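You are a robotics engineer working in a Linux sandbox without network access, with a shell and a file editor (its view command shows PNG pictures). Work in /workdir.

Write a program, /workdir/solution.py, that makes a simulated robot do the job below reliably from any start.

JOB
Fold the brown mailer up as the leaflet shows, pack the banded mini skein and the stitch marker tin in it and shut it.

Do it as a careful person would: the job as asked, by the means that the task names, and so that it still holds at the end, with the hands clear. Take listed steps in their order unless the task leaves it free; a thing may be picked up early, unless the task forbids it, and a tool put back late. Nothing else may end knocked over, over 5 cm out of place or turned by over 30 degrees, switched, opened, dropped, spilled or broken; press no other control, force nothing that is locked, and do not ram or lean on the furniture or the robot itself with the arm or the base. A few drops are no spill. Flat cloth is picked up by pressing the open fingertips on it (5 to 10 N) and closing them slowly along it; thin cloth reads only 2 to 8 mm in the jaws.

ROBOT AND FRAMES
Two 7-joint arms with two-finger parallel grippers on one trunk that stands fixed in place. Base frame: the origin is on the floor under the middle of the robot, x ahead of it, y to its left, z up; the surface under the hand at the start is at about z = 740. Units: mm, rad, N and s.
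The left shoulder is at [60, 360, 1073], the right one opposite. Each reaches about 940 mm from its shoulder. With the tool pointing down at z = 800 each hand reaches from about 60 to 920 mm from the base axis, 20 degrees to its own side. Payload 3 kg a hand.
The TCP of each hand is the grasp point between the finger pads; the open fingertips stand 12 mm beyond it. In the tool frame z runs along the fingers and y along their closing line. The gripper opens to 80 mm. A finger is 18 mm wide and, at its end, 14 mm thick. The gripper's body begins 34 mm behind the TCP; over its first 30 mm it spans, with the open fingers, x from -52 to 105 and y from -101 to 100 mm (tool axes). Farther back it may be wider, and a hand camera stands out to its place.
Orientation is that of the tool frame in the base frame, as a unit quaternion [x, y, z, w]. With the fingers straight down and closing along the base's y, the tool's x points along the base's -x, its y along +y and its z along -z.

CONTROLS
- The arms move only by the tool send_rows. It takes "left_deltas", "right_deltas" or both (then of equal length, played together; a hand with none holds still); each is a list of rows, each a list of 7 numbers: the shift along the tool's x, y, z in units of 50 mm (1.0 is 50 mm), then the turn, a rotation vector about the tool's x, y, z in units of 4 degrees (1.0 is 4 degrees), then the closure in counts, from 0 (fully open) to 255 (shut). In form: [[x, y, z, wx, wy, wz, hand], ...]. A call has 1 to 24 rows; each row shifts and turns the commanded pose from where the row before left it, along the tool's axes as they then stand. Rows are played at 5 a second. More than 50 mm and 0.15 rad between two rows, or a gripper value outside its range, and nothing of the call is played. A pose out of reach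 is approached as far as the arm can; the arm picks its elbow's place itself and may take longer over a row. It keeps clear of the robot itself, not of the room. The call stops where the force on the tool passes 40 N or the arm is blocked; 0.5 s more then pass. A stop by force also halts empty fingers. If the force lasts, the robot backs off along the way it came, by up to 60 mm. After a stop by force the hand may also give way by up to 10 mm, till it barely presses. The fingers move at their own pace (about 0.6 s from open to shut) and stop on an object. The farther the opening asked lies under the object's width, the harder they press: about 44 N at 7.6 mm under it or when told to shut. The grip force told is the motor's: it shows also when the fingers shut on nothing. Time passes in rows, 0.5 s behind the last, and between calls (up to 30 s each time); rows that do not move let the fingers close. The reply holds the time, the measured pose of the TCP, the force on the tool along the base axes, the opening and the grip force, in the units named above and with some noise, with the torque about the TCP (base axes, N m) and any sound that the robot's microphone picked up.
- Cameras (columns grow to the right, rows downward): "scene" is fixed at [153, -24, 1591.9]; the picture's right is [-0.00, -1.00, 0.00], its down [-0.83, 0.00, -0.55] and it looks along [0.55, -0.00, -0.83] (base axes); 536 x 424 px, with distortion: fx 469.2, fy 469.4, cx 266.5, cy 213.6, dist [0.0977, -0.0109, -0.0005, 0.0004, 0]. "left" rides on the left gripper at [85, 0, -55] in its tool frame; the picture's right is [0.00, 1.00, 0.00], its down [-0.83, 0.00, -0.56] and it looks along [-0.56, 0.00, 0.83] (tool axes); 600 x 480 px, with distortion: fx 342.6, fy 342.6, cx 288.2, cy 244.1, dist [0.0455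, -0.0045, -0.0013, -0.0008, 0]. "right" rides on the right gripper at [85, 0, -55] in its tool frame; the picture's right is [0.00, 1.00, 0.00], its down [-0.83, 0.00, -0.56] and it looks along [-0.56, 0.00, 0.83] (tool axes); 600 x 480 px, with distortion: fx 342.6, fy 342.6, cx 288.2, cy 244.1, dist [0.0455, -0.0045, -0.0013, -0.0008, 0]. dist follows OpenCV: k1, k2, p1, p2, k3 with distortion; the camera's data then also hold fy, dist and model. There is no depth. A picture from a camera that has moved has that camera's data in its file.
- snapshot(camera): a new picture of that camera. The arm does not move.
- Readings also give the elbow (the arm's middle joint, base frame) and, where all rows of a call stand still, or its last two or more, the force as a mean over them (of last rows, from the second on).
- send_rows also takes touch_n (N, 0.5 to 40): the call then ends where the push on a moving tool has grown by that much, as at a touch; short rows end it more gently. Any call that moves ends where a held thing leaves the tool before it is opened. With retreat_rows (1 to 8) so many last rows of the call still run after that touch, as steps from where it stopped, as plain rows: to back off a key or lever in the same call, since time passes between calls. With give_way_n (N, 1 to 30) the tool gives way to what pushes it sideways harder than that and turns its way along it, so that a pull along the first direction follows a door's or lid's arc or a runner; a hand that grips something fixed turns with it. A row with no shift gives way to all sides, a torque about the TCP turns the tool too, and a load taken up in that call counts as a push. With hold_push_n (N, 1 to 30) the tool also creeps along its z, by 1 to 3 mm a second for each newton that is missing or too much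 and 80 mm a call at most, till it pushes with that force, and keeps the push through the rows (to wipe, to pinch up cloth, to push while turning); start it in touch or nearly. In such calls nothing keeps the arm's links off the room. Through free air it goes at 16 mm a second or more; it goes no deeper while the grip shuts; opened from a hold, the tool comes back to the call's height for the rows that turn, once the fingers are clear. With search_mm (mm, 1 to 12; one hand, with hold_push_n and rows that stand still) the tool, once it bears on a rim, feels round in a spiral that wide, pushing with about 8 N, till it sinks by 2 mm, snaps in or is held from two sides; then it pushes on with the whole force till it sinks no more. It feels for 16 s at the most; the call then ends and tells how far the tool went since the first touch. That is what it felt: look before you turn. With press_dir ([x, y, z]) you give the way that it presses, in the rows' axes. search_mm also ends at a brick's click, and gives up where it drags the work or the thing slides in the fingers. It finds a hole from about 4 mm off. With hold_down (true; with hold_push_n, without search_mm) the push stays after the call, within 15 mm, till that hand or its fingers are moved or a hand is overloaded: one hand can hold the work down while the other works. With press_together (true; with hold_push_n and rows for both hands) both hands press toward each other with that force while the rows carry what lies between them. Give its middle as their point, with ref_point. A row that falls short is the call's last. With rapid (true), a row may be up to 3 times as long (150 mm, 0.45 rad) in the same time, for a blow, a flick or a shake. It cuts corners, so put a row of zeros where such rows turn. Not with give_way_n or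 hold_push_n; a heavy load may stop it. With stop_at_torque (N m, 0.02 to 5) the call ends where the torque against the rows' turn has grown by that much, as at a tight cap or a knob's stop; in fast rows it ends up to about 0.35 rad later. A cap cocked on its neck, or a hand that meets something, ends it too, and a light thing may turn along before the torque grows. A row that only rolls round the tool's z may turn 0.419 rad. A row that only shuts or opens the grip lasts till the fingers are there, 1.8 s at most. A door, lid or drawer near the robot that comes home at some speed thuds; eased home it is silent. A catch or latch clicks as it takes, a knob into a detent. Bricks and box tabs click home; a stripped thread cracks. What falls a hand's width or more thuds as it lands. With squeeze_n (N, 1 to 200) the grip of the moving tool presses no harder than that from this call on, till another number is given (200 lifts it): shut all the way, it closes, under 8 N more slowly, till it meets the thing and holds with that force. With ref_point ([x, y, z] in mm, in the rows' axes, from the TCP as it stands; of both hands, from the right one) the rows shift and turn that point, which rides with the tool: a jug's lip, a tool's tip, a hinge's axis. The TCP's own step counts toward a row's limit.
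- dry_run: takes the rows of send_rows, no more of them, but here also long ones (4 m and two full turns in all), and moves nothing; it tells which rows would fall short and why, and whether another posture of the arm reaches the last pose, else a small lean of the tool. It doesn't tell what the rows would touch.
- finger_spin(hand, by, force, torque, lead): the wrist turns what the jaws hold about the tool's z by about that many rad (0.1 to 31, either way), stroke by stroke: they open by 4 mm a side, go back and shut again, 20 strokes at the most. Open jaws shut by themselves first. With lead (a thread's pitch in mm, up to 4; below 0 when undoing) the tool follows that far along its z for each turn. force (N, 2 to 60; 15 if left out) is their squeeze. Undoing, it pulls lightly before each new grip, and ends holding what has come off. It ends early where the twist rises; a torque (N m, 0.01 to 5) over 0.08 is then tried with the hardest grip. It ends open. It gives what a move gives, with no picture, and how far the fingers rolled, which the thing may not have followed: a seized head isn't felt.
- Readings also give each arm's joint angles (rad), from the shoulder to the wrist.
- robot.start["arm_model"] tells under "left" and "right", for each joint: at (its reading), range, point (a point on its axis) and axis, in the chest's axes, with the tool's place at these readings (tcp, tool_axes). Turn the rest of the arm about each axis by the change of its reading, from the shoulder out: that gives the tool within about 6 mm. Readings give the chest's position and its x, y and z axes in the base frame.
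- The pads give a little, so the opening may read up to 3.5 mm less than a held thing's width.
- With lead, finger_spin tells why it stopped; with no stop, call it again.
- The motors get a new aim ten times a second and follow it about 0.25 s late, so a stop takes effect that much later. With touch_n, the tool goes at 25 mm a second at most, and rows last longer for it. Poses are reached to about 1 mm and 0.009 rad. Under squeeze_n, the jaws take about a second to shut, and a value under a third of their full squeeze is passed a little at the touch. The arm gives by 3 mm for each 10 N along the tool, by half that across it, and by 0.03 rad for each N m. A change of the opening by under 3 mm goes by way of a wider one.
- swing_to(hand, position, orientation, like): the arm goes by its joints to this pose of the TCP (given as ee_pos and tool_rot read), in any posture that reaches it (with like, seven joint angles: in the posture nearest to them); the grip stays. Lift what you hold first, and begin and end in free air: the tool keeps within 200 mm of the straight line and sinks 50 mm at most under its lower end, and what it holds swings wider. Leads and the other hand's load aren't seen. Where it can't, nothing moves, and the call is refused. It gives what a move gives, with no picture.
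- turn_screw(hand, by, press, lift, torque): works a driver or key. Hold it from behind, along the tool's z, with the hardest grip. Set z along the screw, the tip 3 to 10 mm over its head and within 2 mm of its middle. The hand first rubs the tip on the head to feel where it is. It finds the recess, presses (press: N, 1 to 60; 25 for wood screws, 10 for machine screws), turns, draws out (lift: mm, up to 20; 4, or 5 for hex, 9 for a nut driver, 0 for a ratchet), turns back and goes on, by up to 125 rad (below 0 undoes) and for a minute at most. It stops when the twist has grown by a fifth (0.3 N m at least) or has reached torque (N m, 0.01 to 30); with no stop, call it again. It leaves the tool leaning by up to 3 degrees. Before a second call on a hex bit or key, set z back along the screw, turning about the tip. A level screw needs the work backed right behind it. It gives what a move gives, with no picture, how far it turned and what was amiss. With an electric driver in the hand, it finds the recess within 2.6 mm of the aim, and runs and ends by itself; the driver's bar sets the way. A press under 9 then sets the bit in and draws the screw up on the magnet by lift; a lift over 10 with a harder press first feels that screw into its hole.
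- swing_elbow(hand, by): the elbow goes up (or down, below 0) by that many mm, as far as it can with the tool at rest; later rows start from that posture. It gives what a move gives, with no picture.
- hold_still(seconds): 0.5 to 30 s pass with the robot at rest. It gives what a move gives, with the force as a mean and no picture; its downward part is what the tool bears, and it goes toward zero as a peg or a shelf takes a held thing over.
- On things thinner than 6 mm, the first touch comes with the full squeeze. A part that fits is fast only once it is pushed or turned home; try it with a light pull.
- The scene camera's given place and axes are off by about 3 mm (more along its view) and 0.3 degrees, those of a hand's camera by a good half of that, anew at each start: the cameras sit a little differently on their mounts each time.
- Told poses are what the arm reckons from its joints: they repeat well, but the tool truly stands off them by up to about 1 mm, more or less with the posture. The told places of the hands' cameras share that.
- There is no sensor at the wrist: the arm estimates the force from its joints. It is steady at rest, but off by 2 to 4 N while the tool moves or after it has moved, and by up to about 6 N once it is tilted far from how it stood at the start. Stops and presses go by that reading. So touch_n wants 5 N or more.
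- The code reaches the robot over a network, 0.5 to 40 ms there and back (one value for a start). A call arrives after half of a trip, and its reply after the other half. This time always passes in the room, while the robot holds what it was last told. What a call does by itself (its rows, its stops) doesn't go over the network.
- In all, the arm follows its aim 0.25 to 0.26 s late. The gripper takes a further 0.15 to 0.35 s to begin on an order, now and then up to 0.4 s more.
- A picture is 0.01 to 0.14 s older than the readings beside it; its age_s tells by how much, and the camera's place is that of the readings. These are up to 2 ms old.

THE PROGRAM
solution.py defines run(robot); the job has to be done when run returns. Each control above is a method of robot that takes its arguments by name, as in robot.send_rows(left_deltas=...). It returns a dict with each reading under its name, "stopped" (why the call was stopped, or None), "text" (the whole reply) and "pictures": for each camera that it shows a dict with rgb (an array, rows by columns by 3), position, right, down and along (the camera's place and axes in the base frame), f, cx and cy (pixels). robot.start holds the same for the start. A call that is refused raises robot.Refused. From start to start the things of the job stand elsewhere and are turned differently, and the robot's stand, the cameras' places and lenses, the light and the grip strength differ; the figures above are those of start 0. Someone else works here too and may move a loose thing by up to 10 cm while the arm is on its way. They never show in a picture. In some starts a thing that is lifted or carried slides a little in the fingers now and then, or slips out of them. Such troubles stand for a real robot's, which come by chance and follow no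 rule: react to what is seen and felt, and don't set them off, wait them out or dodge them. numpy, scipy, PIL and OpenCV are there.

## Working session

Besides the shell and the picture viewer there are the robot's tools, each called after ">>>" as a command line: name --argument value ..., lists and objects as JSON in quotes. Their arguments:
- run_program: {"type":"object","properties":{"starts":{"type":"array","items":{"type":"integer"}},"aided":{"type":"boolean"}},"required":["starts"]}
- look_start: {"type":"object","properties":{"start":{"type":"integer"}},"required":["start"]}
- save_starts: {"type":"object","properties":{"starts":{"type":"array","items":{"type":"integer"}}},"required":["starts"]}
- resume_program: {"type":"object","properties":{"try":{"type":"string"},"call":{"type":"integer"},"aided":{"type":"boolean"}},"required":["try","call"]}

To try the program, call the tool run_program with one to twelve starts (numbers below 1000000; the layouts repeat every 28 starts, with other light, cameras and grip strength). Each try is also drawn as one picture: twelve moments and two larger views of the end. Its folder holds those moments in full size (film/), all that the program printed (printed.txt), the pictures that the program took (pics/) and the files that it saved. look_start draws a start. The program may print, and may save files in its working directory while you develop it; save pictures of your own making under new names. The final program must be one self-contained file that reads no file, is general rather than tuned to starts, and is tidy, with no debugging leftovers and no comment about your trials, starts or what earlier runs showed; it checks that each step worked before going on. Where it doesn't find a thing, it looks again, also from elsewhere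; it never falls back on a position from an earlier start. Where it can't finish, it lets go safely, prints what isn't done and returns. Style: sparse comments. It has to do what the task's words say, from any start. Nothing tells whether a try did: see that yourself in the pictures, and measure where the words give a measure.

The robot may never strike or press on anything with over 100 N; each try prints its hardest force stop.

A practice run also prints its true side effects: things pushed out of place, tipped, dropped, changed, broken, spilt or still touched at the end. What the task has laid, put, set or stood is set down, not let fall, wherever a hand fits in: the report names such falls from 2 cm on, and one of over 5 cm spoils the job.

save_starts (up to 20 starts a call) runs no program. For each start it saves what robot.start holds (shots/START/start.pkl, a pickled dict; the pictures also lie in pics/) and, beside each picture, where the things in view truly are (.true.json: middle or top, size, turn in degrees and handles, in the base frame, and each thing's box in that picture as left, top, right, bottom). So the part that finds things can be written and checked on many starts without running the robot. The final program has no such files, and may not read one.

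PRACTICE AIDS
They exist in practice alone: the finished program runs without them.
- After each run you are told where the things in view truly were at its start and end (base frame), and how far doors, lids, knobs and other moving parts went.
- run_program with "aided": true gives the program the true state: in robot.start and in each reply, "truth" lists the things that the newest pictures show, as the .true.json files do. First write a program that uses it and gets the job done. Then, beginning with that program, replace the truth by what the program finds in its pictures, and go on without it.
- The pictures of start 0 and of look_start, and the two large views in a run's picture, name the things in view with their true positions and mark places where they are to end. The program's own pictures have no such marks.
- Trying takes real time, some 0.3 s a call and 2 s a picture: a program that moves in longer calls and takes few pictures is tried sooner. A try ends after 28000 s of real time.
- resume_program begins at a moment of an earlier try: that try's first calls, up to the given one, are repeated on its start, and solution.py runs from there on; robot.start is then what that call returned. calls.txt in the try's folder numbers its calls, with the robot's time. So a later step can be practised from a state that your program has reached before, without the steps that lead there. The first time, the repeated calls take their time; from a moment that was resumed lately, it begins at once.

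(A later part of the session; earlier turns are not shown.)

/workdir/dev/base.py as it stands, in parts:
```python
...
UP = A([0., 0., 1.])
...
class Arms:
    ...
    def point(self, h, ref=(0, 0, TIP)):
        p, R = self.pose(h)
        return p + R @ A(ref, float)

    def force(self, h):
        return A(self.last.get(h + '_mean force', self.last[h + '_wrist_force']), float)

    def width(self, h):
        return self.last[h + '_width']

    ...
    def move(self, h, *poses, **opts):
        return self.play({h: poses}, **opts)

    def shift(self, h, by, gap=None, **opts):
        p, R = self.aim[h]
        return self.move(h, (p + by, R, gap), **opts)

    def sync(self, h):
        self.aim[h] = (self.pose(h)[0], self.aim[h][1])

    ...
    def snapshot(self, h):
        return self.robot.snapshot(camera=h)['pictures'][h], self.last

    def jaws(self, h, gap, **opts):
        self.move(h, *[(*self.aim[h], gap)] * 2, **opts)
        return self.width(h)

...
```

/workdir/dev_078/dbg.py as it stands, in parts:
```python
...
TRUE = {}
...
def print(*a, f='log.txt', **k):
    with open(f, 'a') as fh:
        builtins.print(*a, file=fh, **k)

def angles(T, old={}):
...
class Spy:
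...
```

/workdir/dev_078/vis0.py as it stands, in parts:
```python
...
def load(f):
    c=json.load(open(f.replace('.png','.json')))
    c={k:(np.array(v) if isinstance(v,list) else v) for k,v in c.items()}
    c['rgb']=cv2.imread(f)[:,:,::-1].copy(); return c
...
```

```bash
cd /workdir/dev; for f in pk9.py pk10.py pk11.py sk3.py sk4.py; do echo "== $f"; head -c 1500 $f; echo; done; sed -n 1,60p model.py
```

```text
== pk9.py
from sv import *
for st in range(28):
    p,th=pickle.load(open('/tmp/planB%d.pkl'%st,'rb')); M=p.work; t=p.table
    print(st,' '.join('%s %s'%(h[0],np.int32([t.margin(M.of(h).world([x,y,0])) for x,y in ((0,-110),(150,-50),(250,-80),(265,0),(265,80),(200,0),(200,80))])) for h in HANDS))

== pk10.py
import os; os.environ['OMP_NUM_THREADS']='1'
src=open('/workdir/dev/pk3.py').read().split('def cons')[0]
exec(src)
def cons(v,lid,ymin):
    off,lean,hd,ax,ay,x,y,z=v
    R=rot('x',ax)@rot('y',ay)@down(hd); t=A([x,y,z])
    P=H@R.T+t; L=(P-[0,54,68.5])@rot('x',lid)
    c=[(-1.5-L[:,1]).min()-2]
    Q=(RIM-t)@R*[1,1,-1]
    c+=[sdf(Q,[p[0][0],p[1][0],p[2][0]],[p[0][1],p[1][1],p[2][1]]).min()-2 for p in parts]
    F=A([[sx*9,sy*(w+14),0] for sx in(-1,1) for sy in (-1,1)])@R.T+t
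    c+=[50-np.abs(F[:,1]).max(),82-np.abs(F[:,0]).max()]
    S=((SK+[0,0,12]-[off,0,10+9*abs(sin(lean))-7])@down(0,lean))@R.T+t
    c+=[S[:,2].min()-8-3,52.5-8-2-S[:,1].max(),S[:,1].min()-8-ymin,79-8-np.abs(S[:,0]).max()]
    ax_=S[4]-S[0]; ang=np.degrees(np.arctan2(ax_[1],ax_[0]))
    m=S.mean(0)
    return A(c),m,(round(ang),round(S[:,2].min()-11),round(np.degrees(np.arcsin(R[2,1]))),round(np.degrees(np.arcsin(abs(ax_[2])/94))),S[:,0].min().round()-8,S[:,0].max().round()+8)
rng=np.random.default_rng(int(sys.argv[2])); ymin=float(sys.argv[1]); lid=-4
print('now',cons([-36,-22,-22,40,9,-5,13,70],lid,ymin))
for sgn in (-1,1):
  res=[]
  for k in range(6):
    v=[36*sgn,10*sgn,rng.uniform(-90,0) if k%2 else rng.uniform(0,60),rng.uniform(10,30),rng.uniform(-20,20),rng.uniform(-50,50),-10,55]
    r=minimize(lambda v:cons(v,lid,ymin)[1][2],v,method='SLSQP',bounds=[sorted((0,38*sgn)),sorted((0,25*sgn)),(-100,100),(-10,60),(-50,50),(-80,80),(-50,50),(10,100)],constraints=dict(type='ineq',fun=lambda v:cons(v,lid
== pk11.py
import os; os.environ['OMP_NUM_THREADS']='1'
src=open('/workdir/dev/pk3.py').read().split('def cons')[0]
exec(src)
def cons(v,lid,ymin):
    off,lean,hd,ax,ay,x,y,z=v
    R=rot('x',ax)@rot('y',ay)@down(hd); t=A([x,y,z])
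    P=H@R.T+t; L=(P-[0,54,68.5])@rot('x',lid)
    c=[(-1.5-L[:,1]).min()-2]
    Q=(RIM-t)@R*[1,1,-1]
    c+=[sdf(Q,[p[0][0],p[1][0],p[2][0]],[p[0][1],p[1][1],p[2][1]]).min()-2 for p in parts]
    F=A([[sx*9,sy*(w+14),0] for sx in(-1,1) for sy in (-1,1)])@R.T+t
    c+=[50-np.abs(F[:,1]).max(),82-np.abs(F[:,0]).max()]
    S=((SK+[0,0,12]-[off,0,10+9*abs(sin(lean))-7])@down(0,lean))@R.T+t
    c+=[S[:,2].min()-8-3,52.5-8-2-S[:,1].max(),S[:,1].min()-8-ymin,79-8-np.abs(S[:,0]).max()]
    ax_=S[4]-S[0]; ang=np.degrees(np.arctan2(ax_[1],ax_[0]))
    m=S.mean(0)
    return A(c),m,(round(ang),round(S[:,2].min()-11),round(np.degrees(np.arcsin(R[2,1]))),round(np.degrees(np.arcsin(abs(ax_[2])/94))),S[:,0].min().round()-8,S[:,0].max().round()+8)
rng=np.random.default_rng(int(sys.argv[2])); ymin=float(sys.argv[1]); lid=float(sys.argv[3])
print('now',cons([-36,-22,-22,40,9,-5,13,70],lid,ymin))

res=[]
for k in range(10):
    v=[36,rng.uniform(0,20),rng.uniform(-70,-40),rng.uniform(0,15),rng.uniform(-10,10),rng.uniform(-30,0),-20,35]
    r=minimize(lambda v:cons(v,lid,ymin)[1][2],v,method='SLSQP',bounds=[(0,40),(-10,25),(-100,100),(-10,60),(-50,50),(-80,80),(-50,50),(10,100)],constraints=dict(type='ineq',fun=lambda v:cons(v,lid,ymin)[0]),options=dict(maxiter=60,eps=1e-2))
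    
== sk3.py
from env import *
ims=[]
for d in sys.argv[1:]:
    Ls=[L for L in looks(d) if L['kind']=='look']
    i=[k for k,L in enumerate(Ls) if 'right wing' in L['expected']]
    if not i: continue
    L=Ls[i[0]-1]; t=L['true']; M=Place([t['x'],t['y'],740],t['yaw'])
    P=M.world(grid((0,0),110,1.,20))[45:-45] if 0 else M.world(grid((0,0),110,1.,20))
    a,b=[v.sample(v.rgb,P) for v in L['views'][-2:]]
    loc=M.local(P)
    im=np.where((loc[...,0]>0)[...,None],a,b)
    if im.max()<3: im=im*255
    im=np.ascontiguousarray(np.clip(im,0,255).astype(np.uint8))
    edge=(np.abs(np.maximum(np.abs(loc[...,0])-85,np.abs(loc[...,1])-52.5))<.6); im[edge]=(0,255,0)
    cv2.putText(im,d[-6:],(3,14),0,.5,(255,255,0),1); ims.append(im)
    print(d,[M.local(A(L['things'][n]['centre'])*[1,L['flip'],1]) for n in L['things']])
sheet(ims,5)

== sk4.py
exec(open('/workdir/dev/env.py').read())
import kin
print(kin.MODEL['left']['range'].T)
for d in sys.argv[1:]:
    T=trace(d); log=open('/workdir/runs/%s/log.txt'%d).read()
    a,b=[int(re.search(r'STEP %d .*call (\d+)'%i,log)[1]) for i in (7,8)]
    ns=[(int(n),h) for n,h in re.findall(r'^(\d+) \d+s pack (.)',log,re.M) if a<int(n)<b][-4:]
    h={'l':'left','r':'right'}[ns[0][1]]
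    print(d[4:],h[0],*[''.join('%5.1f'%v for v in A(T[n][h+'_joint angles'])[[0,2,4,5,6]])+' |' for n in (ns[0][0]-1,ns[-2][0],ns[-1][0])])



# The mailer

def blank_panels():
    """name: (parent, a point of the crease, outward direction, outline), all on the flat blank."""
    def whole(half):
        return half + [(-x, y) for x, y in half[::-1]]
    panels = {
        'base': (None, (0, 0), (0, 1), whole([(93.3, -54), (93.3, 54)])),
        'front': ('base', (0, -54), (0, -1), whole([(90, -54), (90, -121.5), (11, -121.5), (7, -114)])),
        'back': ('base', (0, 54), (0, 1), whole([(90, 54), (90, 121)])),
        'lid': ('back', (0, 121), (0, 1), whole([(82.2, 121), (82.2, 225.5)])),
        'tuck': ('lid', (0, 225.5), (0, 1), whole([(77, 225.5), (77, 265), (71, 278), (58, 284)]))}
    ear = [(90, 57), (139, 57), (139, 103.5), (114, 118), (90, 119.5)]
    for h, s in SIDE.items():
        for name, parent, x, outline in (
                ('front ear', 'front', 90, [(x, -y) for x, y in ear]), ('back ear', 'back', 90, ear),
                ('outer', 'base', 93.3, [(93.3, -56), (160.3, -56), (160.3, 56), (93.3, 56)]),
                ('top', h + ' outer', 160.3, [(160.3, -56), (167.1, -56), (167.1, 56), (160.3, 56)]),
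                ('inner', h + ' top', 167.1, [(167.1, -51.5), (232.5, -48.6), (232.5, 48.6), (167.1, 51.5)]),
                ('wing', 'lid', 82.2, [(82.2, 125), (100, 131), (120, 146), (139, 169), (139, 198), (82.2, 218)])):
            panels[h + ' ' + name] = (parent, (s * x, 0), (s, 0), [(s * x, y) for x, y in outline])
    return panels


def rim_points(outline):
    """Points along a panel's outline, each with a second one a millimetre further along."""
    outline = np.c_[outline, np.full(len(outline), 1.5)]
    pairs = []
    for a, b in zip(outline, np.roll(outline, -1, 0)):
        n = int(np.linalg.norm(b - a) / 5) + 1
        pairs += [(p, p + unit(b - a), p + 1.5 * UP) for p in a + np.outer((np.arange(n) + .5) / n, b - a)]
    return outline, A(pairs)


PANELS = blank_panels()
RIMS = {name: rim_points(panel[3]) for name, panel in PANELS.items()}


def pose_of(place):
    return dict(x=place.o[0], y=place.o[1], z=TABLE, yaw=wrap(place.yaw))


class Mailer:
    """Where the mailer lies and how far each crease is folded, fitted to its outline in pictures."""

    def __init__(self, **state):
        self.state = {**dict.fromkeys(PANELS, 0.), **state}

    def __getitem__(self, key):
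        return self.state[key]

    def but(self, changes):
        return Mailer(**{**self.state, **changes})

    def place(self):
        return Place([self['x'], self['y'], self['z']], self['yaw'])

    def frames(self):
```

```bash
cd /workdir; cat dev/e5.py dev/dbg.py; python3 - <<'P'
import json,glob
f=sorted(glob.glob('shots/0/pics/*.true.json'))
for g in f[:3]:
    d=json.load(open(g))
    for t in (d if isinstance(d,list) else d.get('things',d)):
        if 'skein' in str(t) or 'tin' in str(t)[:40]: print(t)
P
```

```text
import time, zlib, base64
SHOTS = []
_snap = Arms.snapshot
def _snapshot(self, h):
    s = _snap(self, h); SHOTS.append((h, s)); return s
Arms.snapshot = _snapshot

def dump(job, kind, before, **k):
    with open('looks.pkl', 'ab') as fh:
        pickle.dump(dict(kind=kind, shots=list(SHOTS), cams={h: dict(vars(c)) for h, c in job.cameras.items()}, before=before and before.state, true=true_state() if TRUE else None,
                         things={n: TRUE.get(n) for n in ('banded mini skein', 'stitch marker tin')}, flip=FLIP[0], **k), fh)
    del SHOTS[:]

_astray = astray
def astray(name, view, T, *g):
    d = _astray(name, view, T, *g); print('ASTRAY', name, round(d))
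    with open('astray.pkl', 'ab') as fh: pickle.dump((name, SHOTS[-1][1], dict(vars(view.camera)), T.o, T.yaw, g), fh)
    return d

_play = Arms.play
def play(self, paths, *a, **k):
    r = _play(self, paths, *a, **k)
    for h in paths:
        (p, R), (q, Q) = self.pose(h), self.aim[h]
        d, w = np.linalg.norm(p - q), np.degrees(Rot.from_matrix(R.T @ Q).magnitude())
        if (d > 2 or w > 1) and np.linalg.norm(self.force(h)) < 7: print('DRIFT', h[0], p - q, '%.1f F%.0f' % (w, np.linalg.norm(self.force(h))))
    return r
Arms.play = play

Plain = Job
class Job(Plain):
    first = -1
    def views(self, *hands, **k):
        FLIP[0] = self.mirror
        if SHOTS: dump(self, 'other', self.mailer)
        return Plain.views(self, *hands, **k)
    def look(self, aim=(), **k):
        old = self.mailer
        try: Plain.look(self, aim, **k)
        finally:
            dump(self, 'look', old, expected=dict(aim))
            m = self.mailer
            if TRUE:
                T = m.but(true_state())
                print('LOOK', getattr(old, 'scores', ''), ' '.join('%.1f' % wrap(m[k] - T[k]) for k in ('x', 'y', 'yaw')), ' '.join('%s %.0f(%.0f)' % (k, m[k], T[k]) for k in PANELS if abs(m[k] - T[k]) > (12 if 'ear' in k else 4.5)))
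            else: print('LOOK', getattr(old, 'scores', ''), ' '.join('%s %.0f' % (k, m[k]) for k in ['x', 'y', 'yaw', *aim]))
    def steps(self):
        for i, s in enumerate(Plain.steps(self)):
            if i < self.first: continue
            if i > LAST: return
            print('STEP', i, s[0], 'after call', SPY.n)
            t, pl = self.plan.table, lambda P: (P.o, P.yaw)
            pickle.dump(dict(i=i, cams={h: dict(vars(c)) for h, c in self.cameras.items()}, mirror=self.mirror, let_in=self.let_in, mailer=self.mailer.state, things={k: pl(v) for k, v in self.things.items()}, work=pl(self.plan.work),
                 edges=t.edges, distance=np.int16(np.clip(t.distance, -99, 99)), bare=np.int16(np.clip(t.bare, -99, 99))), open('state%d.pkl' % i, 'wb'))
            yield s
    def bring(self):
        if not STATE:
            Plain.bring(self)
            return print('CAL', [(c.mount * [1, 1, 1, 1e3, 1e3, 1e3]) for c in self.cameras.values()], TRUE and ['%.1f' % wrap(self.mailer[k] - true_state()[k]) for k in ('x', 'y', 'yaw')])
        s = pickle.loads(zlib.decompress(base64.b64decode(STATE)))
        for h in HANDS: vars(self.cameras[h]).update(s['cams'][h])
        for k in ('mirror', 'let_in'): setattr(self, k, s[k])
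        self.first, self.mailer, self.things = s['i'], Mailer(**s['mailer']), {k: Place(*v) for k, v in s['things'].items()}
        if self.mirror < 0: self.a = Arms(Mirrored(self.a.robot, self.a.last))
        self.plan = p = Plan.__new__(Plan); p.table = t = Table.__new__(Table); p.work = Place(*s['work']); t.leaflet = None
        t.points, t.edges, t.distance, t.bare = grid((650, 0), 800, 4, TABLE), s['edges'], np.float32(s['distance']), np.float32(s['bare'])
        self.mailer = self.mailer.but(REDO or {}); self.look()

_run = run
def run(robot):
    global SPY
    SPY = Spy(robot)
    try: _run(SPY)
    except Exception: print(traceback.format_exc())
    builtins.print(''.join(l[:150].rstrip() + '\n' for l in open('log.txt') if l.startswith(('Hitch', 'Not done', 'The mailer', 'Traceback'))))

import builtins, traceback, pickle
np.set_printoptions(precision=1, suppress=True, linewidth=200)
SHORT = {'front wall': 'F', 'back wall': 'B', 'lid': 'lid', 'tuck flap': 'tuck', 'left front ear': 'lfe', 'left back ear': 'lbe', 'right front ear': 'rfe', 'right back ear': 'rbe', 'left outer wall': 'lo', 'left wall top': 'lt', 'left inner wall': 'li', 'right outer wall': 'ro', 'right wall top': 'rt', 'right inner wall': 'ri', 'left lid wing': 'lw', 'right lid wing': 'rw'}
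TRUE = {}
FLIP = [1]

def print(*a, f='log.txt', **k):
    with open(f, 'a') as fh:
        builtins.print(*a, file=fh, **k)

def angles(T, old={}):
    s = ''
    for k, v in SHORT.items():
        t = T.get('brown mailer ' + k)
        if t and abs(t['now'] - old.get(v, 0)) > 1.5:
            old[v] = t['now']; s += '%s=%.0f ' % (v, t['now'])
    for k, v in (('brown mailer', 'M'), ('banded mini skein', 'S'), ('stitch marker tin', 'T')):
        m = T.get(k)
        if m and np.abs(A([*m['centre'], m.get('yaw', 999), m.get('tilt', 99)]) - old.get(v, 0)).max() > 1.5:
            old[v] = [*m['centre'], m.get('yaw', 999), m.get('tilt', 99)]; s += '|%s %d %d %d y%d t%d' % (v, *old[v])
    return s

def true_place(r=None, k='brown mailer'):
    m = TRUE[k]
    return Place([m['centre'][0], m['centre'][1] * FLIP[0], 740], m['yaw'] if FLIP[0] > 0 else wrap(180 - m['yaw']))

def true_state():
    M = true_place()
    s = dict(x=M.o[0], y=M.o[1], z=740., yaw=M.yaw)
    for k in SHORT:
        if 'brown mailer ' + k in TRUE:
            n = k.replace(' wall', '').replace(' flap', '').replace('lid wing', 'wing')
            if FLIP[0] < 0 and n.split()[0] in HANDS: n = OTHER[n.split()[0]] + n[n.index(' '):]
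            s[n] = TRUE['brown mailer ' + k]['now']
    return s

class Spy:
    def __init__(self, robot, n=0):
        self._r = robot; self.start = robot.start; self.Refused = robot.Refused; self.n = n; self.M = None
        TRUE.update({t['name']: t for t in robot.start.get('truth', [])})
    def __getattr__(self, name):
        def call(**k):
            r = getattr(self._r, name)(**k)
            if name == 'dry_run': return r
            self.n += 1
            T = {t['name']: t for t in r.get('truth', [])}; TRUE.update({k: {**TRUE.get(k, {}), **t} for k, t in T.items()})
            st = [f for f in traceback.extract_stack()[:-1] if f.name not in ('play', 'move', 'shift', 'jaws', 'wait', 'leave', 'travel', '<lambda>', 'both', 'pinch')][-1]
            M = Place([*TRUE['brown mailer']['centre'][:2], 740], TRUE['brown mailer']['yaw']) if 'brown mailer' in TRUE else self.M() if self.M else Place([0, 0, 740], 0)
            s = ''
            for h in HANDS:
                if h + '_deltas' in k:
                    p = A(r[h + '_ee_pos']) + Rot.from_quat(r[h + '_tool_rot']).as_matrix()[:, 2] * TIP
                    F = A(r[h + '_wrist_force']) @ M.R
                    s += ' %s(%.0f %.0f %.1f)%sw%.1f' % (h[0], *M.local(p), 'F(%.0f %.0f %.0f)' % tuple(F) if np.linalg.norm(F) > 6 else '', r[h + '_width'])
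            odd = [l[:130] for l in r['text'].split('\n') if not l.startswith(('left_', 'right_', 'chest', 'time', 'left joints', 'right joints', 'stops so')) and name not in ('snapshot', 'swing_to')]
            odd = ['touch' if 'as much as' in l else l for l in odd]
            s += ' ' + angles(T) + ' ' + ' '.join(odd)
            if s.strip(): print('%d %.0fs %s%s' % (self.n, r.get('time', 0), st.name if name != 'snapshot' else 'pic', s))
            with open('trace.pkl', 'ab') as fh:
                pickle.dump((self.n, name, {a: b for a, b in r.items() if a != 'pictures'}), fh)
            return r
        return call
{'name': 'banded mini skein', 'centre': [851.0, 205.0, 752.0], 'size': [110.0, 35.0, 24.0], 'yaw': 93.0, 'tilt': 0, 'foot_top_z': [740.0, 764.0], 'box': [214, 272, 306, 302]}
{'name': 'stitch marker tin', 'centre': [481.0, -245.0, 749.0], 'size': [48.0, 48.0, 18.0], 'yaw': -168.0, 'tilt': 0, 'foot_top_z': [740.0, 758.0]}
{'name': 'banded mini skein', 'centre': [851.0, 205.0, 752.0], 'size': [110.0, 35.0, 24.0], 'yaw': 93.0, 'tilt': 0, 'foot_top_z': [740.0, 764.0], 'box': [575, 271, 601, 295]}
{'name': 'stitch marker tin', 'centre': [481.0, -245.0, 749.0], 'size': [48.0, 48.0, 18.0], 'yaw': -168.0, 'tilt': 0, 'foot_top_z': [740.0, 758.0]}
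{'name': 'banded mini skein', 'centre': [851.0, 205.0, 752.0], 'size': [110.0, 35.0, 24.0], 'yaw': 93.0, 'tilt': 0, 'foot_top_z': [740.0, 764.0], 'box': [144, 155, 194, 171]}
{'name': 'stitch marker tin', 'centre': [481.0, -245.0, 749.0], 'size': [48.0, 48.0, 18.0], 'yaw': -168.0, 'tilt': 0, 'foot_top_z': [740.0, 758.0], 'box': [374, 302, 402, 330]}
```

```bash
cd /workdir; ls runs | tail -50; ls runs/094_start52056; cat runs/094_start52056/printed.txt | head; grep -v DRIFT runs/094_start52056/log.txt | sed -n '/STEP 7/,/STEP 9/p' | cut -c1-200
```

```text
079_start678058
079_start745035
079_start769362
079_start786197
080_start215100
080_start332342
080_start362102
080_start558758
080_start559545
080_start61174
081_start332342
082_start332342
083_start558758
084_start558758
085_start558758
086_start113760
086_start159999
086_start260492
086_start333490
086_start485524
086_start536057
086_start627845
086_start888723
087_start333490
088_start333490
089_start315814
089_start37753
089_start425689
089_start496720
089_start558862
089_start603551
089_start69965
089_start742622
090_start603551
091_start270656
091_start282639
091_start361352
091_start480455
091_start512107
091_start52056
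091_start576281
091_start580988
091_start789362
091_start882421
092_start52056
093_start52056
094_start52056
094_start576281
095_start52056
096_start52056
astray.pkl
calls.txt
film
film.png
log.txt
looks.pkl
pics
printed.txt
solution.py
state0.pkl
state1.pkl
state2.pkl
state3.pkl
state4.pkl
state5.pkl
state6.pkl
state7.pkl
state8.pkl
trace.pkl
Hitch: stopped in row 24 (right hand): the held thing left the tool; the commanded pose is now the measured one
Hitch: the tin is not in sight
Hitch: the tin is not in sight
Hitch: the tin is not in sight
Hitch: the tin is not in sight
Hitch: the tin is not in sight
Not done: packing the tin and all that follows it (it failed six times).

STEP 7 packing the skein after call 263
264 514s stand r(728 -303 290.2)w80.0  
266 517s take l(-232 158 121.4)w80.0  
268 519s take l(-231 162 36.3)w49.0  
269 522s take l(-231 162 7.1)w49.0  
270 526s take l(-230 161 6.5)w16.3 |S 644 335 752 y999 t99 
ASTRAY skein 0
272 527s take l(-230 161 21.1)w16.3 |S 644 335 766 y999 t99 
273 532s pack l(-204 -20 231.2)w16.3 |S 441 284 966 y999 t99 
274 533s pack l(-204 -20 162.5)w16.3 |S 441 284 897 y999 t99 
275 537s stand r(188 -69 270.0)w80.0  
LOOK  0.2 0.3 0.3 
278 541s stand r(523 -142 290.7)w80.0  
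280 547s pack l(-4 14 95.4)w16.3 |S 513 91 819 y999 t99 
281 549s set_down l(-4 14 95.4)w16.3  
282 551s set_down l(-3 13 70.7)w16.3 |S 513 91 794 y999 t99 
283 552s set_down l(-3 13 70.7)w23.4  
284 554s set_down l(-4 13 70.6)w41.6 |S 523 117 755 y999 t99 
285 554s set_down l(-4 14 95.0)w41.6  
286 558s pack l(-170 -89 267.2)w41.6  
288 562s stand l(-188 -67 270.0)w80.0 r(188 -69 269.8)w80.0  
LOOK  -0.1 0.3 0.1 
STEP 8 packing the tin after call 292
293 568s stand l(-562 -121 289.8)w80.0  
295 573s take r(355 96 65.2)w80.0  
297 574s take r(356 95 38.9)w62.1  
298 576s take r(356 96 9.1)w62.1  
299 579s take r(356 96 9.0)w46.4  
ASTRAY tin 0
301 580s take r(356 95 24.4)w46.4 |T 645 -228 764 y150 t0 
302 586s pack r(204 -20 258.7)w33.6 |T 517 -45 749 y-68 t180 heard: thud stopped in row 24 (right hand): the held thing left the tool; the commanded pose is now the measured one
Hitch: stopped in row 24 (right hand): the held thing left the tool; the commanded pose is now the measured one
303 587s let_go r(205 -20 258.4)w57.6  
304 588s let_go r(205 -20 268.8)w57.6  
305 589s let_go r(205 -20 268.7)w79.7  
306 590s let_go l(-561 -121 290.1)w80.0  
307 591s let_go l(-561 -121 300.1)w80.0  
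308 592s let_go l(-561 -121 299.8)w80.0  
309 595s stand l(-188 -69 269.8)w80.0 r(188 -69 270.5)w79.7  
LOOK  -0.2 0.4 0.1 
314 601s overview l(-190 217 379.1)w80.0 r(305 147 379.9)w79.7  
317 604s overview l(-298 -51 379.6)w80.0 r(266 -130 379.7)w79.7  
320 607s overview l(-436 120 380.0)w80.0 r(40 54 379.4)w79.7  
323 612s overview l(59 51 380.7)w80.0 r(534 -16 380.5)w79.7  
326 615s stand l(-189 -67 270.6)w80.0 r(187 -68 270.3)w79.7  
LOOK  -0.2 0.5 0.1 
331 621s overview l(-190 217 379.4)w80.0 r(306 147 379.9)w79.7  
334 624s overview l(-298 -51 380.4)w80.0 r(267 -130 379.9)w79.7  
337 627s overview l(-436 121 379.3)w80.0 r(39 53 378.8)w79.7  
340 632s overview l(59 51 380.6)w80.0 r(533 -15 380.7)w79.7  
344 637s stand l(-188 -68 270.2)w80.0 r(190 -70 269.4)w79.7  
LOOK  -0.2 0.6 0.1 
Hitch: the tin is not in sight
350 642s let_go r(190 -70 269.5)w79.7  
351 643s let_go r(192 -71 279.3)w79.7  
352 644s let_go r(192 -71 279.1)w79.7  
353 645s let_go l(-188 -68 270.3)w80.0  
354 645s let_go l(-191 -70 280.3)w80.0  
355 646s let_go l(-191 -70 280.2)w80.0  
356 648s stand l(-187 -68 270.3)w80.0 r(188 -69 270.1)w79.7  
LOOK  -0.3 0.4 0.1 
361 654s overview l(-190 217 380.1)w80.0 r(305 147 380.3)w79.7  
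364 656s overview l(-298 -51 379.8)w80.0 r(266 -130 380.1)w79.7  
367 659s overview l(-437 121 380.2)w80.0 r(39 53 379.9)w79.7  
370 664s overview l(59 51 380.2)w80.0 r(535 -16 380.6)w79.7  
373 667s stand l(-188 -67 270.9)w80.0 r(187 -68 270.2)w79.7  
LOOK  -0.1 0.6 0.1 
379 674s overview l(-190 217 379.7)w80.0 r(306 147 379.9)w79.7  
382 677s overview l(-298 -51 380.1)w80.0 r(266 -130 380.6)w79.7  
385 680s overview l(-436 121 379.4)w80.0 r(39 54 379.5)w79.7  
388 684s overview l(59 50 380.7)w80.0 r(534 -16 380.6)w79.7  
391 688s stand l(-189 -67 270.2)w80.0 r(187 -68 270.6)w79.7  
LOOK  -0.2 0.6 0.1 
Hitch: the tin is not in sight
397 693s let_go r(187 -68 270.6)w79.7  
398 693s let_go r(190 -69 280.6)w79.7  
399 694s let_go r(190 -69 280.1)w79.7  
400 695s let_go l(-189 -67 270.1)w80.0  
401 696s let_go l(-191 -68 279.3)w80.0  
402 697s let_go l(-191 -68 279.3)w80.0  
403 698s stand l(-188 -69 270.1)w80.0 r(188 -69 270.5)w79.7  
LOOK  -0.3 0.5 0.1 
408 704s overview l(-190 216 379.5)w80.0 r(305 147 379.2)w79.7  
411 707s overview l(-298 -51 380.5)w80.0 r(266 -130 380.2)w79.7  
414 710s overview l(-436 120 380.3)w80.0 r(39 54 379.7)w79.7  
417 714s overview l(59 51 380.9)w80.0 r(535 -16 380.7)w79.7  
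420 718s stand l(-188 -67 270.5)w80.0 r(187 -68 270.7)w79.7  
LOOK  -0.1 0.5 0.1 
426 724s overview l(-190 217 379.2)w80.0 r(305 147 379.8)w79.7  
429 727s overview l(-298 -50 380.0)w80.0 r(267 -131 380.5)w79.7  
432 730s overview l(-436 120 380.2)w80.0 r(40 53 380.1)w79.7  
435 734s overview l(59 51 380.8)w80.0 r(534 -16 380.7)w79.7  
439 739s stand l(-187 -68 269.7)w80.0 r(188 -69 270.3)w79.7  
LOOK  0.1 0.5 0.1 
Hitch: the tin is not in sight
444 743s let_go r(188 -69 270.4)w79.7  
445 743s let_go r(191 -70 279.6)w79.7  
446 744s let_go r(191 -70 279.5)w79.7  
447 745s let_go l(-187 -68 269.8)w80.0  
448 746s let_go l(-190 -69 279.4)w80.0  
449 747s let_go l(-190 -69 279.4)w80.0  
450 748s stand l(-188 -68 270.6)w80.0 r(188 -69 269.8)w79.7  
LOOK  -0.2 0.5 0.1 
455 754s overview l(-189 217 379.7)w80.0 r(305 147 379.8)w79.7  
458 757s overview l(-298 -51 379.8)w80.0 r(266 -130 379.6)w79.7  
461 760s overview l(-436 120 380.0)w80.0 r(40 53 379.9)w79.7  
464 764s overview l(59 51 380.8)w80.0 r(534 -16 380.3)w79.7  
467 768s stand l(-188 -67 270.6)w80.0 r(187 -68 270.4)w79.7  
LOOK  -0.2 0.3 0.1 
473 775s overview l(-190 216 380.0)w80.0 r(305 147 379.9)w79.7  
476 777s overview l(-298 -51 380.2)w80.0 r(266 -130 380.7)w79.7  
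479 780s overview l(-436 121 380.0)w80.0 r(39 53 380.0)w79.7  
482 785s overview l(59 52 380.9)w80.0 r(534 -16 381.0)w79.7  
486 789s stand l(-188 -69 269.2)w80.0 r(188 -69 269.8)w79.7  
LOOK  -0.1 0.4 0.1 
Hitch: the tin is not in sight
491 793s let_go r(188 -69 269.7)w79.7  
492 794s let_go r(190 -70 279.1)w79.7  
493 794s let_go r(190 -70 279.5)w79.7  
494 795s let_go l(-188 -68 269.9)w80.0  
495 796s let_go l(-191 -69 279.5)w80.0  
496 797s let_go l(-191 -69 279.6)w80.0  
497 798s stand l(-188 -68 269.1)w80.0 r(187 -68 270.2)w79.7  
LOOK  -0.1 0.5 0.2 
502 804s overview l(-190 216 380.0)w80.0 r(305 147 380.7)w79.7  
505 808s overview l(-298 -50 380.4)w80.0 r(266 -130 380.7)w79.7  
508 812s overview l(-436 121 380.6)w80.0 r(40 53 380.2)w79.7  
511 816s overview l(59 51 380.7)w80.0 r(535 -16 380.9)w79.7  
514 820s stand l(-189 -67 270.7)w80.0 r(187 -68 270.8)w79.7  
LOOK  -0.2 0.6 0.1 
520 826s overview l(-190 216 379.9)w80.0 r(305 147 380.6)w79.7  
523 829s overview l(-297 -51 380.5)w80.0 r(266 -130 380.1)w79.7  
526 832s overview l(-436 120 380.0)w80.0 r(40 53 380.5)w79.7  
529 836s overview l(59 51 380.9)w80.0 r(535 -16 380.6)w79.7  
532 840s stand l(-188 -67 270.0)w80.0 r(187 -69 270.2)w79.7  
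LOOK  -0.1 0.8 0.1 
Hitch: the tin is not in sight
537 844s let_go r(188 -69 270.3)w79.7  
538 844s let_go r(190 -70 279.5)w79.7  
539 845s let_go r(190 -70 279.4)w79.7  
540 846s let_go l(-188 -68 270.3)w80.0  
541 847s let_go l(-190 -69 279.9)w80.0  
542 848s let_go l(-190 -70 280.0)w80.0  
543 849s stand l(-187 -69 269.7)w80.0 r(189 -69 269.7)w79.7  
LOOK  -0.3 0.5 0.1 
548 855s overview l(-190 216 379.1)w80.0 r(306 147 379.3)w79.7  
551 858s overview l(-298 -51 379.7)w80.0 r(266 -130 379.9)w79.7  
554 861s overview l(-436 121 380.4)w80.0 r(39 53 379.8)w79.7  
557 866s overview l(58 51 380.6)w80.0 r(535 -15 380.9)w79.7  
561 871s stand l(-187 -68 270.6)w80.0 r(188 -70 269.5)w79.7  
LOOK  -0.1 0.7 0.1 
566 875s let_go r(188 -69 270.5)w79.7  
567 876s let_go r(191 -70 279.9)w79.7  
568 877s let_go r(190 -70 279.9)w79.7  
569 878s let_go l(-187 -68 270.5)w80.0  
570 878s let_go l(-190 -69 279.6)w80.0  
571 879s let_go l(-190 -69 279.7)w80.0  
Not done: packing the tin and all that follows it (it failed six times).
```

```bash
cd /workdir; head -5 runs/091_start576281/calls.txt | cut -c1-250; grep -n -i "stop\|click" runs/091_start576281/calls.txt | cut -c1-250 | head; echo; for d in runs/089_*; do echo $d; grep -h "click" $d/log.txt | cut -c1-150; done
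```

```text
1 2.1 s send_rows
2 2.2 s snapshot
3 2.2 s snapshot
4 5.1 s send_rows
5 5.1 s snapshot

runs/089_start315814
234 467s lock r(483 -238 23.5)F(-4 -2 30)w10.1  heard: click, click
271 535s lock l(508 -61 23.5)F(-7 4 29)w9.7  heard: click, click
runs/089_start37753
228 473s lock r(483 -198 23.7)F(-5 -5 30)w10.6  heard: click, click
265 540s lock l(508 -22 23.9)F(-7 8 32)w9.6  heard: click, click
runs/089_start425689
229 442s lock r(481 -238 25.0)w10.1  heard: click, click
271 520s lock l(508 -62 23.7)F(-10 6 31)w10.4  heard: click, click
runs/089_start496720
243 479s lock r(482 -198 24.3)w10.0  heard: click, click
284 557s lock l(508 -21 24.0)F(-5 5 27)w9.5  heard: click, click
runs/089_start558862
216 432s lock l(463 217 23.4)F(-7 1 30)w11.7  heard: click, click
258 512s lock r(487 42 23.4)F(-3 -3 29)w11.4  heard: click, click
runs/089_start603551
195 405s lock r(484 -238 23.6)F(-8 -1 32)w9.8  heard: click, click
233 475s lock l(508 -63 23.3)F(-4 3 28)w10.2  heard: click, click
runs/089_start69965
200 410s lock l(483 258 23.6)F(-5 2 31)w9.8  heard: click, click
237 482s lock r(508 82 23.6)F(-8 -5 30)w10.1  heard: click, click
runs/089_start742622
222 442s lock r(482 -237 24.3)F(-5 -1 30)w10.7  heard: click, click
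262 516s lock l(506 -60 24.9)F(2 -0 10)w9.1  heard: click, click
```

```bash
cd /workdir; grep -h "click" runs/0[789]*/log.txt | sed 's/.*heard/heard/' | cut -c1-60 | sort | uniq -c; grep "heard: click\s*$\|heard: click [a-z]" runs/0[789]*/log.txt | cut -c1-200; echo; grep -v DRIFT runs/094_start576281/log.txt | grep -n " lock \|STEP [567]" | cut -c1-170; ls runs/091_start576281; cat runs/091_start576281/printed.txt; wc -l runs/091_start576281/calls.txt runs/094_start576281/calls.txt
```

```text
      1 Hitch: the tabs did not click
    109 heard: click, click
      1 heard: click, click stopped in row 4 (right hand): the held 

151:STEP 5 locking the first side after call 186
175:211 446s lock r(91 -9 29.1)F(-1 -2 6)w8.6 rt=57 ri=122  
176:212 448s lock r(90 -9 28.9)F(-1 -1 7)w9.5 ri=120  
177:213 453s lock r(91 -7 22.8)F(5 -3 31)w10.7 rt=90 ri=90  heard: click, click
178:214 454s lock r(91 -8 22.9)w10.0 lw=2  
185:STEP 6 locking the second side after call 223
208:247 515s lock l(-90 -6 31.9)F(1 -2 6)w9.0 F=88 lt=74 li=106  
209:248 516s lock l(-90 -6 31.5)w9.5 lt=77 li=103  
210:249 521s lock l(-90 -6 23.5)F(-2 -7 29)w9.6 lt=91 li=89  heard: click, click
211:250 522s lock l(-91 -6 23.7)F(1 0 9)w9.6  
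218:STEP 7 packing the skein after call 260
calls.txt
film
film.png
pics
printed.txt
solution.py
The mailer is folded, packed and shut.
  411 runs/091_start576281/calls.txt
  381 runs/094_start576281/calls.txt
  792 total
```

```bash
cd /workdir; python3 - <<'P'
for d in ('094_start576281','091_start576281'):
    L=[l.split() for l in open('runs/%s/calls.txt'%d)]
    t=0; out=[]
    for l in L:
        n=int(l[0]); tt=float(l[1])
        if 183<=n<=300: out.append('%d:%s%.1f'%(n,{'send_rows':'','snapshot':'P','swing_to':'S','hold_still':'H'}[l[3]],tt-t))
        t=tt
    print(d,' '.join(out)); print()
P
ls runs/091_start576281/pics | grep png | tr '\n' ' '
```

```text
094_start576281 183:S0.8 184:S0.8 185:P0.1 186:P0.0 187:4.2 188:1.5 189:0.7 190:4.3 191:3.4 192:1.7 193:1.5 194:2.2 195:2.1 196:H2.5 197:1.9 198:1.5 199:0.7 200:1.8 201:1.9 202:2.5 203:1.4 204:1.3 205:1.9 206:1.7 207:5.2 208:2.7 209:1.4 210:1.2 211:0.9 212:1.4 213:5.0 214:1.3 215:1.8 216:1.1 217:1.7 218:2.6 219:2.1 220:S0.9 221:S1.9 222:P0.0 223:P0.1 224:3.5 225:1.5 226:0.8 227:4.1 228:3.4 229:1.7 230:2.2 231:2.2 232:2.1 233:H2.5 234:1.8 235:1.7 236:0.7 237:2.5 238:2.0 239:2.5 240:1.9 241:1.3 242:2.0 243:1.4 244:2.7 245:1.4 246:1.7 247:0.9 248:1.5 249:4.9 250:1.3 251:3.0 252:1.1 253:H1.0 254:1.8 255:2.3 256:2.1 257:S0.9 258:S1.2 259:P0.0 260:P0.0 261:3.5 262:S1.2 263:4.4 264:P0.1 265:1.8 266:2.5 267:3.9 268:P0.1 269:0.9 270:5.4 271:2.4 272:2.7 273:S1.3 274:P0.0 275:2.6 276:S1.3 277:4.0 278:1.5 279:2.3 280:1.5 281:1.1 282:0.8 283:2.5 284:S1.0 285:2.2 286:S0.9 287:S1.2 288:P0.0 289:P0.1 290:5.6 291:S1.0 292:3.1 293:P0.0 294:1.3 295:2.6 296:2.9 297:P0.0 298:1.0 299:5.3 300:1.2

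091_start576281 183:P0.1 184:2.5 185:1.5 186:3.6 187:0.7 188:4.0 189:0.7 190:3.1 191:4.0 192:3.1 193:4.1 194:0.9 195:2.7 196:S0.9 197:S0.8 198:P0.0 199:P0.1 200:3.9 201:1.6 202:0.7 203:4.1 204:3.4 205:1.7 206:1.5 207:2.2 208:2.1 209:H2.5 210:1.8 211:1.7 212:0.7 213:1.8 214:1.9 215:2.5 216:1.4 217:1.3 218:1.9 219:1.9 220:5.1 221:4.0 222:1.5 223:1.6 224:0.9 225:1.5 226:4.9 227:2.1 228:1.3 229:1.2 230:1.7 231:2.6 232:2.1 233:H1.0 234:S0.9 235:S1.8 236:P0.0 237:P0.1 238:3.5 239:1.3 240:0.7 241:4.3 242:3.4 243:1.7 244:2.3 245:2.1 246:2.1 247:H2.6 248:1.7 249:1.7 250:0.8 251:1.7 252:1.9 253:2.6 254:1.8 255:1.4 256:1.9 257:1.3 258:3.5 259:1.6 260:1.1 261:1.0 262:0.9 263:4.9 264:1.4 265:2.3 266:1.2 267:H1.0 268:1.9 269:2.3 270:2.2 271:S0.9 272:S1.2 273:P0.0 274:P0.1 275:3.4 276:S1.2 277:4.4 278:P0.1 279:1.8 280:2.5 281:4.1 282:P0.1 283:0.9 284:4.9 285:2.8 286:S1.0 287:P0.0 288:2.5 289:S1.2 290:3.9 291:1.6 292:2.3 293:1.4 294:1.2 295:0.7 296:2.5 297:S1.1 298:2.3 299:S0.8 300:S1.2

000_left.png 000_right.png 000_scene.png 002_left.png 003_right.png 006_left.png 007_right.png 012_right.png 018_right.png 032_left.png 033_right.png 055_left.png 056_right.png 080_left.png 081_right.png 101_left.png 102_right.png 104_left.png 105_right.png 108_left.png 109_right.png 127_left.png 128_right.png 162_left.png 163_right.png 192_left.png 193_right.png 220_left.png 221_right.png 238_left.png 239_right.png 279_left.png 280_right.png 318_left.png 319_right.png 323_left.png 328_left.png 333_right.png 348_left.png 349_right.png 353_right.png 357_right.png 362_left.png 378_left.png 379_right.png 381_left.png 382_right.png 384_left.png 385_right.png 387_left.png 388_right.png 391_left.png 392_right.png 397_left.png 398_right.png 425_left.png 426_right.png 450_left.png 451_right.png 463_left.png 464_right.png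 
```

```bash
cd /workdir; ls runs/094_start576281/pics | grep png | tr '\n' ' '; python3 - <<'P'
from PIL import Image
a=[Image.open('runs/091_start576281/pics/%s.png'%n) for n in ('279_left','280_right','318_left','319_right')]
W=Image.new('RGB',(1200,960))
for i,im in enumerate(a): W.paste(im,((i%2)*600,(i//2)*480))
W.save('/tmp/m1.png')
P
```

```text
000_left.png 000_right.png 000_scene.png 002_left.png 003_right.png 005_left.png 006_right.png 012_right.png 018_right.png 032_left.png 033_right.png 062_left.png 063_right.png 085_left.png 086_right.png 088_left.png 089_right.png 092_left.png 093_right.png 111_left.png 112_right.png 148_left.png 149_right.png 178_left.png 179_right.png 207_left.png 208_right.png 224_left.png 225_right.png 265_left.png 266_right.png 304_left.png 305_right.png 309_left.png 314_left.png 320_right.png 335_left.png 336_right.png 340_right.png 344_right.png 351_left.png 367_left.png 368_right.png 395_left.png 396_right.png 420_left.png 421_right.png 433_left.png 434_right.png 
```

View /tmp/m1.png

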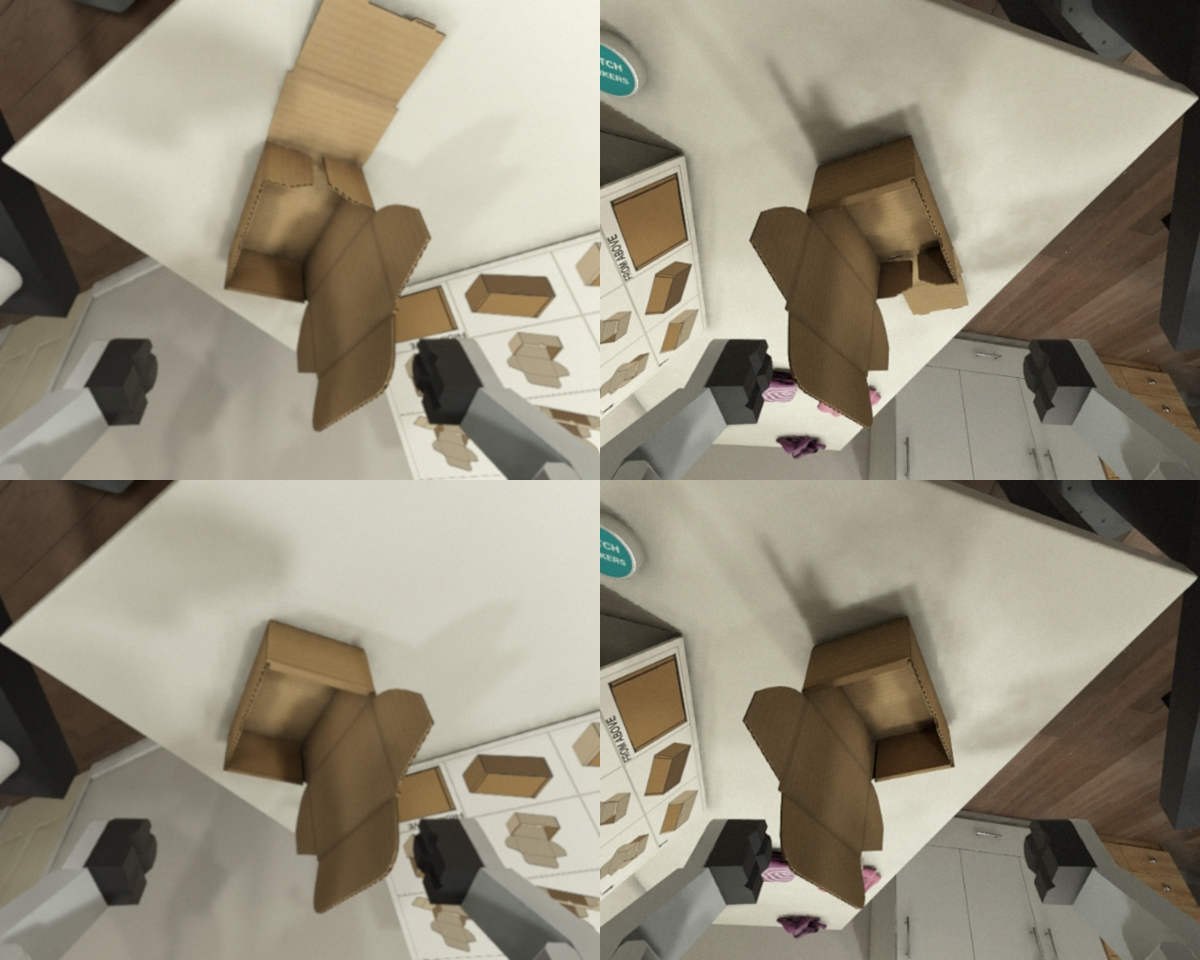

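```bash
cd /workdir/dev; cat > /tmp/probe.py <<'P'

def run(robot):
    S = Spy(robot); a = Arms(S); h = 'right'; a.gap[h] = 0
    print(angles(TRUE), a.width(h), a.point(h), a.force(h))
    try:
        a.move(h, *[(*a.aim[h], None)] * 22, hold_push_n=30)
        a.shift(h, UP * 10, step=3, touch_n=40)
        a.sync(h)
    except Trouble as t: print('T', t)
    a.jaws(h, 30, squeeze_n=200)
    a.shift(h, UP * 80)
    a.snapshot('left')
    builtins.print(open('log.txt').read())
P
cat base.py dbg.py /tmp/probe.py > ../solution.py
```

```text
(no output)
```

>>> resume_program --try "091_start576281" --call 225 --aided true

```text
start 576281: the program ran to its end; ended at 476 s after 5 calls; force stops 1, the hardest at 40 N; side effects: none; picture: runs/097_start576281/film.png
truly, at the start (base frame, mm): brown mailer middle [685.0, 53.0, 741.0], turned 100.0 degrees; banded mini skein middle [837.0, 222.0, 752.0], turned 70.0 degrees; brown mailer inside top [681.0, 52.0, 743.0], turned 100.0 degrees; stitch marker tin middle [406.0, -172.0, 749.0], turned 131.0 degrees; brown mailer right inner wall middle [649.0, 249.0, 741.0], turned to 0.0 degrees (shut 90.0, open 0.0); brown mailer right wall top middle [655.0, 214.0, 741.0], turned to 0.0 degrees (shut 90.0, open 0.0); brown mailer right back ear middle [580.0, 149.0, 741.0], turned to 0.0 degrees (shut 90.0, open 0.0); brown mailer right outer wall middle [662.0, 178.0, 741.0], turned to -0.0 degrees (shut 90.0, open 0.0); brown mailer right lid wing middle [495.0, 126.0, 741.0], turned to 0.0 degrees (shut 90.0, open 0.0); brown mailer left lid wing middle [534.0, -84.0, 741.0], turned to 0.0 degrees (shut 90.0, open 0.0); brown mailer right front ear middle [749.0, 180.0, 741.0],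 turned to -0.0 degrees (shut 90.0, open 0.0); brown mailer left back ear middle [621.0, -75.0, 741.0], turned to 0.0 degrees (shut 90.0, open 0.0); brown mailer left inner wall middle [721.0, -144.0, 741.0], turned to 0.0 degrees (shut 90.0, open 0.0); brown mailer left wall top middle [714.0, -109.0, 741.0], turned to 0.0 degrees (shut 90.0, open 0.0); brown mailer back wall middle [599.0, 37.0, 741.0], turned to -0.0 degrees (shut 90.0, open 0.0); brown mailer left outer wall middle [708.0, -72.0, 741.0], turned to -0.0 degrees (shut 90.0, open 0.0)
truly, at the end (base frame, mm): brown mailer middle [500.0, -149.0, 741.0], turned -97.0 degrees; banded mini skein middle [837.0, 222.0, 752.0], turned 70.0 degrees; brown mailer inside top [504.0, -149.0, 743.0], turned -97.0 degrees; stitch marker tin middle [630.0, -414.0, 749.0], turned 131.0 degrees; brown mailer left lid wing middle [573.0, -50.0, 861.0], turned to 1.5 degrees (shut 90.0, open 0.0); brown mailer right wall top middle [489.0, -238.0, 809.0], turned to 81.5 degrees (shut 90.0, open 0.0); brown mailer right lid wing middle [548.0, -262.0, 861.0], turned to 0.0 degrees (shut 90.0, open 0.0); brown mailer right inner wall middle [489.0, -234.0, 777.0], turned to 97.8 degrees (shut 90.0, open 0.0); brown mailer right outer wall middle [489.0, -242.0, 775.0], turned to 89.6 degrees (shut 90.0, open 0.0); brown mailer right front ear middle [459.0, -235.0, 774.0], turned to 89.5 degrees (shut 90.0, open 0.0); brown mailer right back ear middle [521.0, -242.0, 775.0], turned to 89.5 degrees (shut 90.0, open 0.0); brown mailer left back ear middle [543.0, -60.0, 775.0], turned to 83.2 degrees (shut 90.0, open 0.0); brown mailer left front ear middle [480.0, -57.0, 774.0], turned to 92.6 degrees (shut 90.0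, open 0.0); brown mailer lid middle [561.0, -156.0, 861.0], turned to 1.4 degrees (shut 90.0, open 0.0); brown mailer left outer wall middle [515.0, -23.0, 742.0], turned to 0.1 degrees (shut 90.0, open 0.0); brown mailer left wall top middle [519.0, 14.0, 742.0], turned to 0.2 degrees (shut 90.0, open 0.0)
truly, parts that move: brown mailer right inner wall turns from 90 (shut) to 0 (open) degrees: 0 at the start, 0 to 129.6 on the way, 97.8 at the end; brown mailer right wall top turns from 90 (shut) to 0 (open) degrees: 0 at the start, -4 to 82.7 on the way, 81.5 at the end; brown mailer right back ear turns from 90 (shut) to 0 (open) degrees: 0 at the start, 0 to 141.2 on the way, 89.5 at the end; brown mailer right outer wall turns from 90 (shut) to 0 (open) degrees: -0 at the start, -0 to 90.5 on the way, 89.6 at the end; brown mailer right lid wing turns from 90 (shut) to 0 (open) degrees: 0 at the start, 0 to 0.1 on the way, 0 at the end; brown mailer left lid wing turns from 90 (shut) to 0 (open) degrees: 0 at the start, 0 to 3.9 on the way, 1.5 at the end; brown mailer right front ear turns from 90 (shut) to 0 (open) degrees: -0 at the start, -44 to 155.4 on the way, 89.5 at the end; brown mailer left back ear turns from 90 (shut) to 0 (open) degrees: 0 at the start, 0 to 143.5 on the way, 83.2 at the end
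F=90 B=85 lfe=93 lbe=83 rfe=90 rbe=90 ro=90 rt=58 ri=120 lw=4 |M 501 -149 742 y-97 t0|S 837 222 752 y70 t0|T 630 -414 749 y131 t0 9.6 [ 481.5 -238.1  768.7] [ 0.7 -0.3  2.8]
1 472s run r(91 -7 23.8)F(3 -4 29)w10.1 rt=82 ri=98  heard: click, click
2 474s run r(90 -7 25.0)w9.8 lw=2  
3 475s run r(90 -8 25.9)w29.6  
4 476s run r(91 -8 105.6)w29.6
```

```bash
cd /workdir/dev; cat > /tmp/probe.py <<'P'

def run(robot):
    S = Spy(robot); a = Arms(S); h = 'right'; a.gap[h] = 0
    try:
        a.move(h, *[(*a.aim[h], None)] * 22, hold_push_n=30)
        a.move(h, *[(*a.aim[h], 16)] * 8, hold_push_n=22)
        a.shift(h, UP * 10, step=3, touch_n=40)
        a.sync(h)
    except Trouble as t: print('T', t)
    a.jaws(h, 30, squeeze_n=200)
    a.shift(h, UP * 80)
    a.snapshot('left')
    builtins.print(open('log.txt').read())
P
cat base.py dbg.py /tmp/probe.py > ../solution.py
```

```text
(no output)
```

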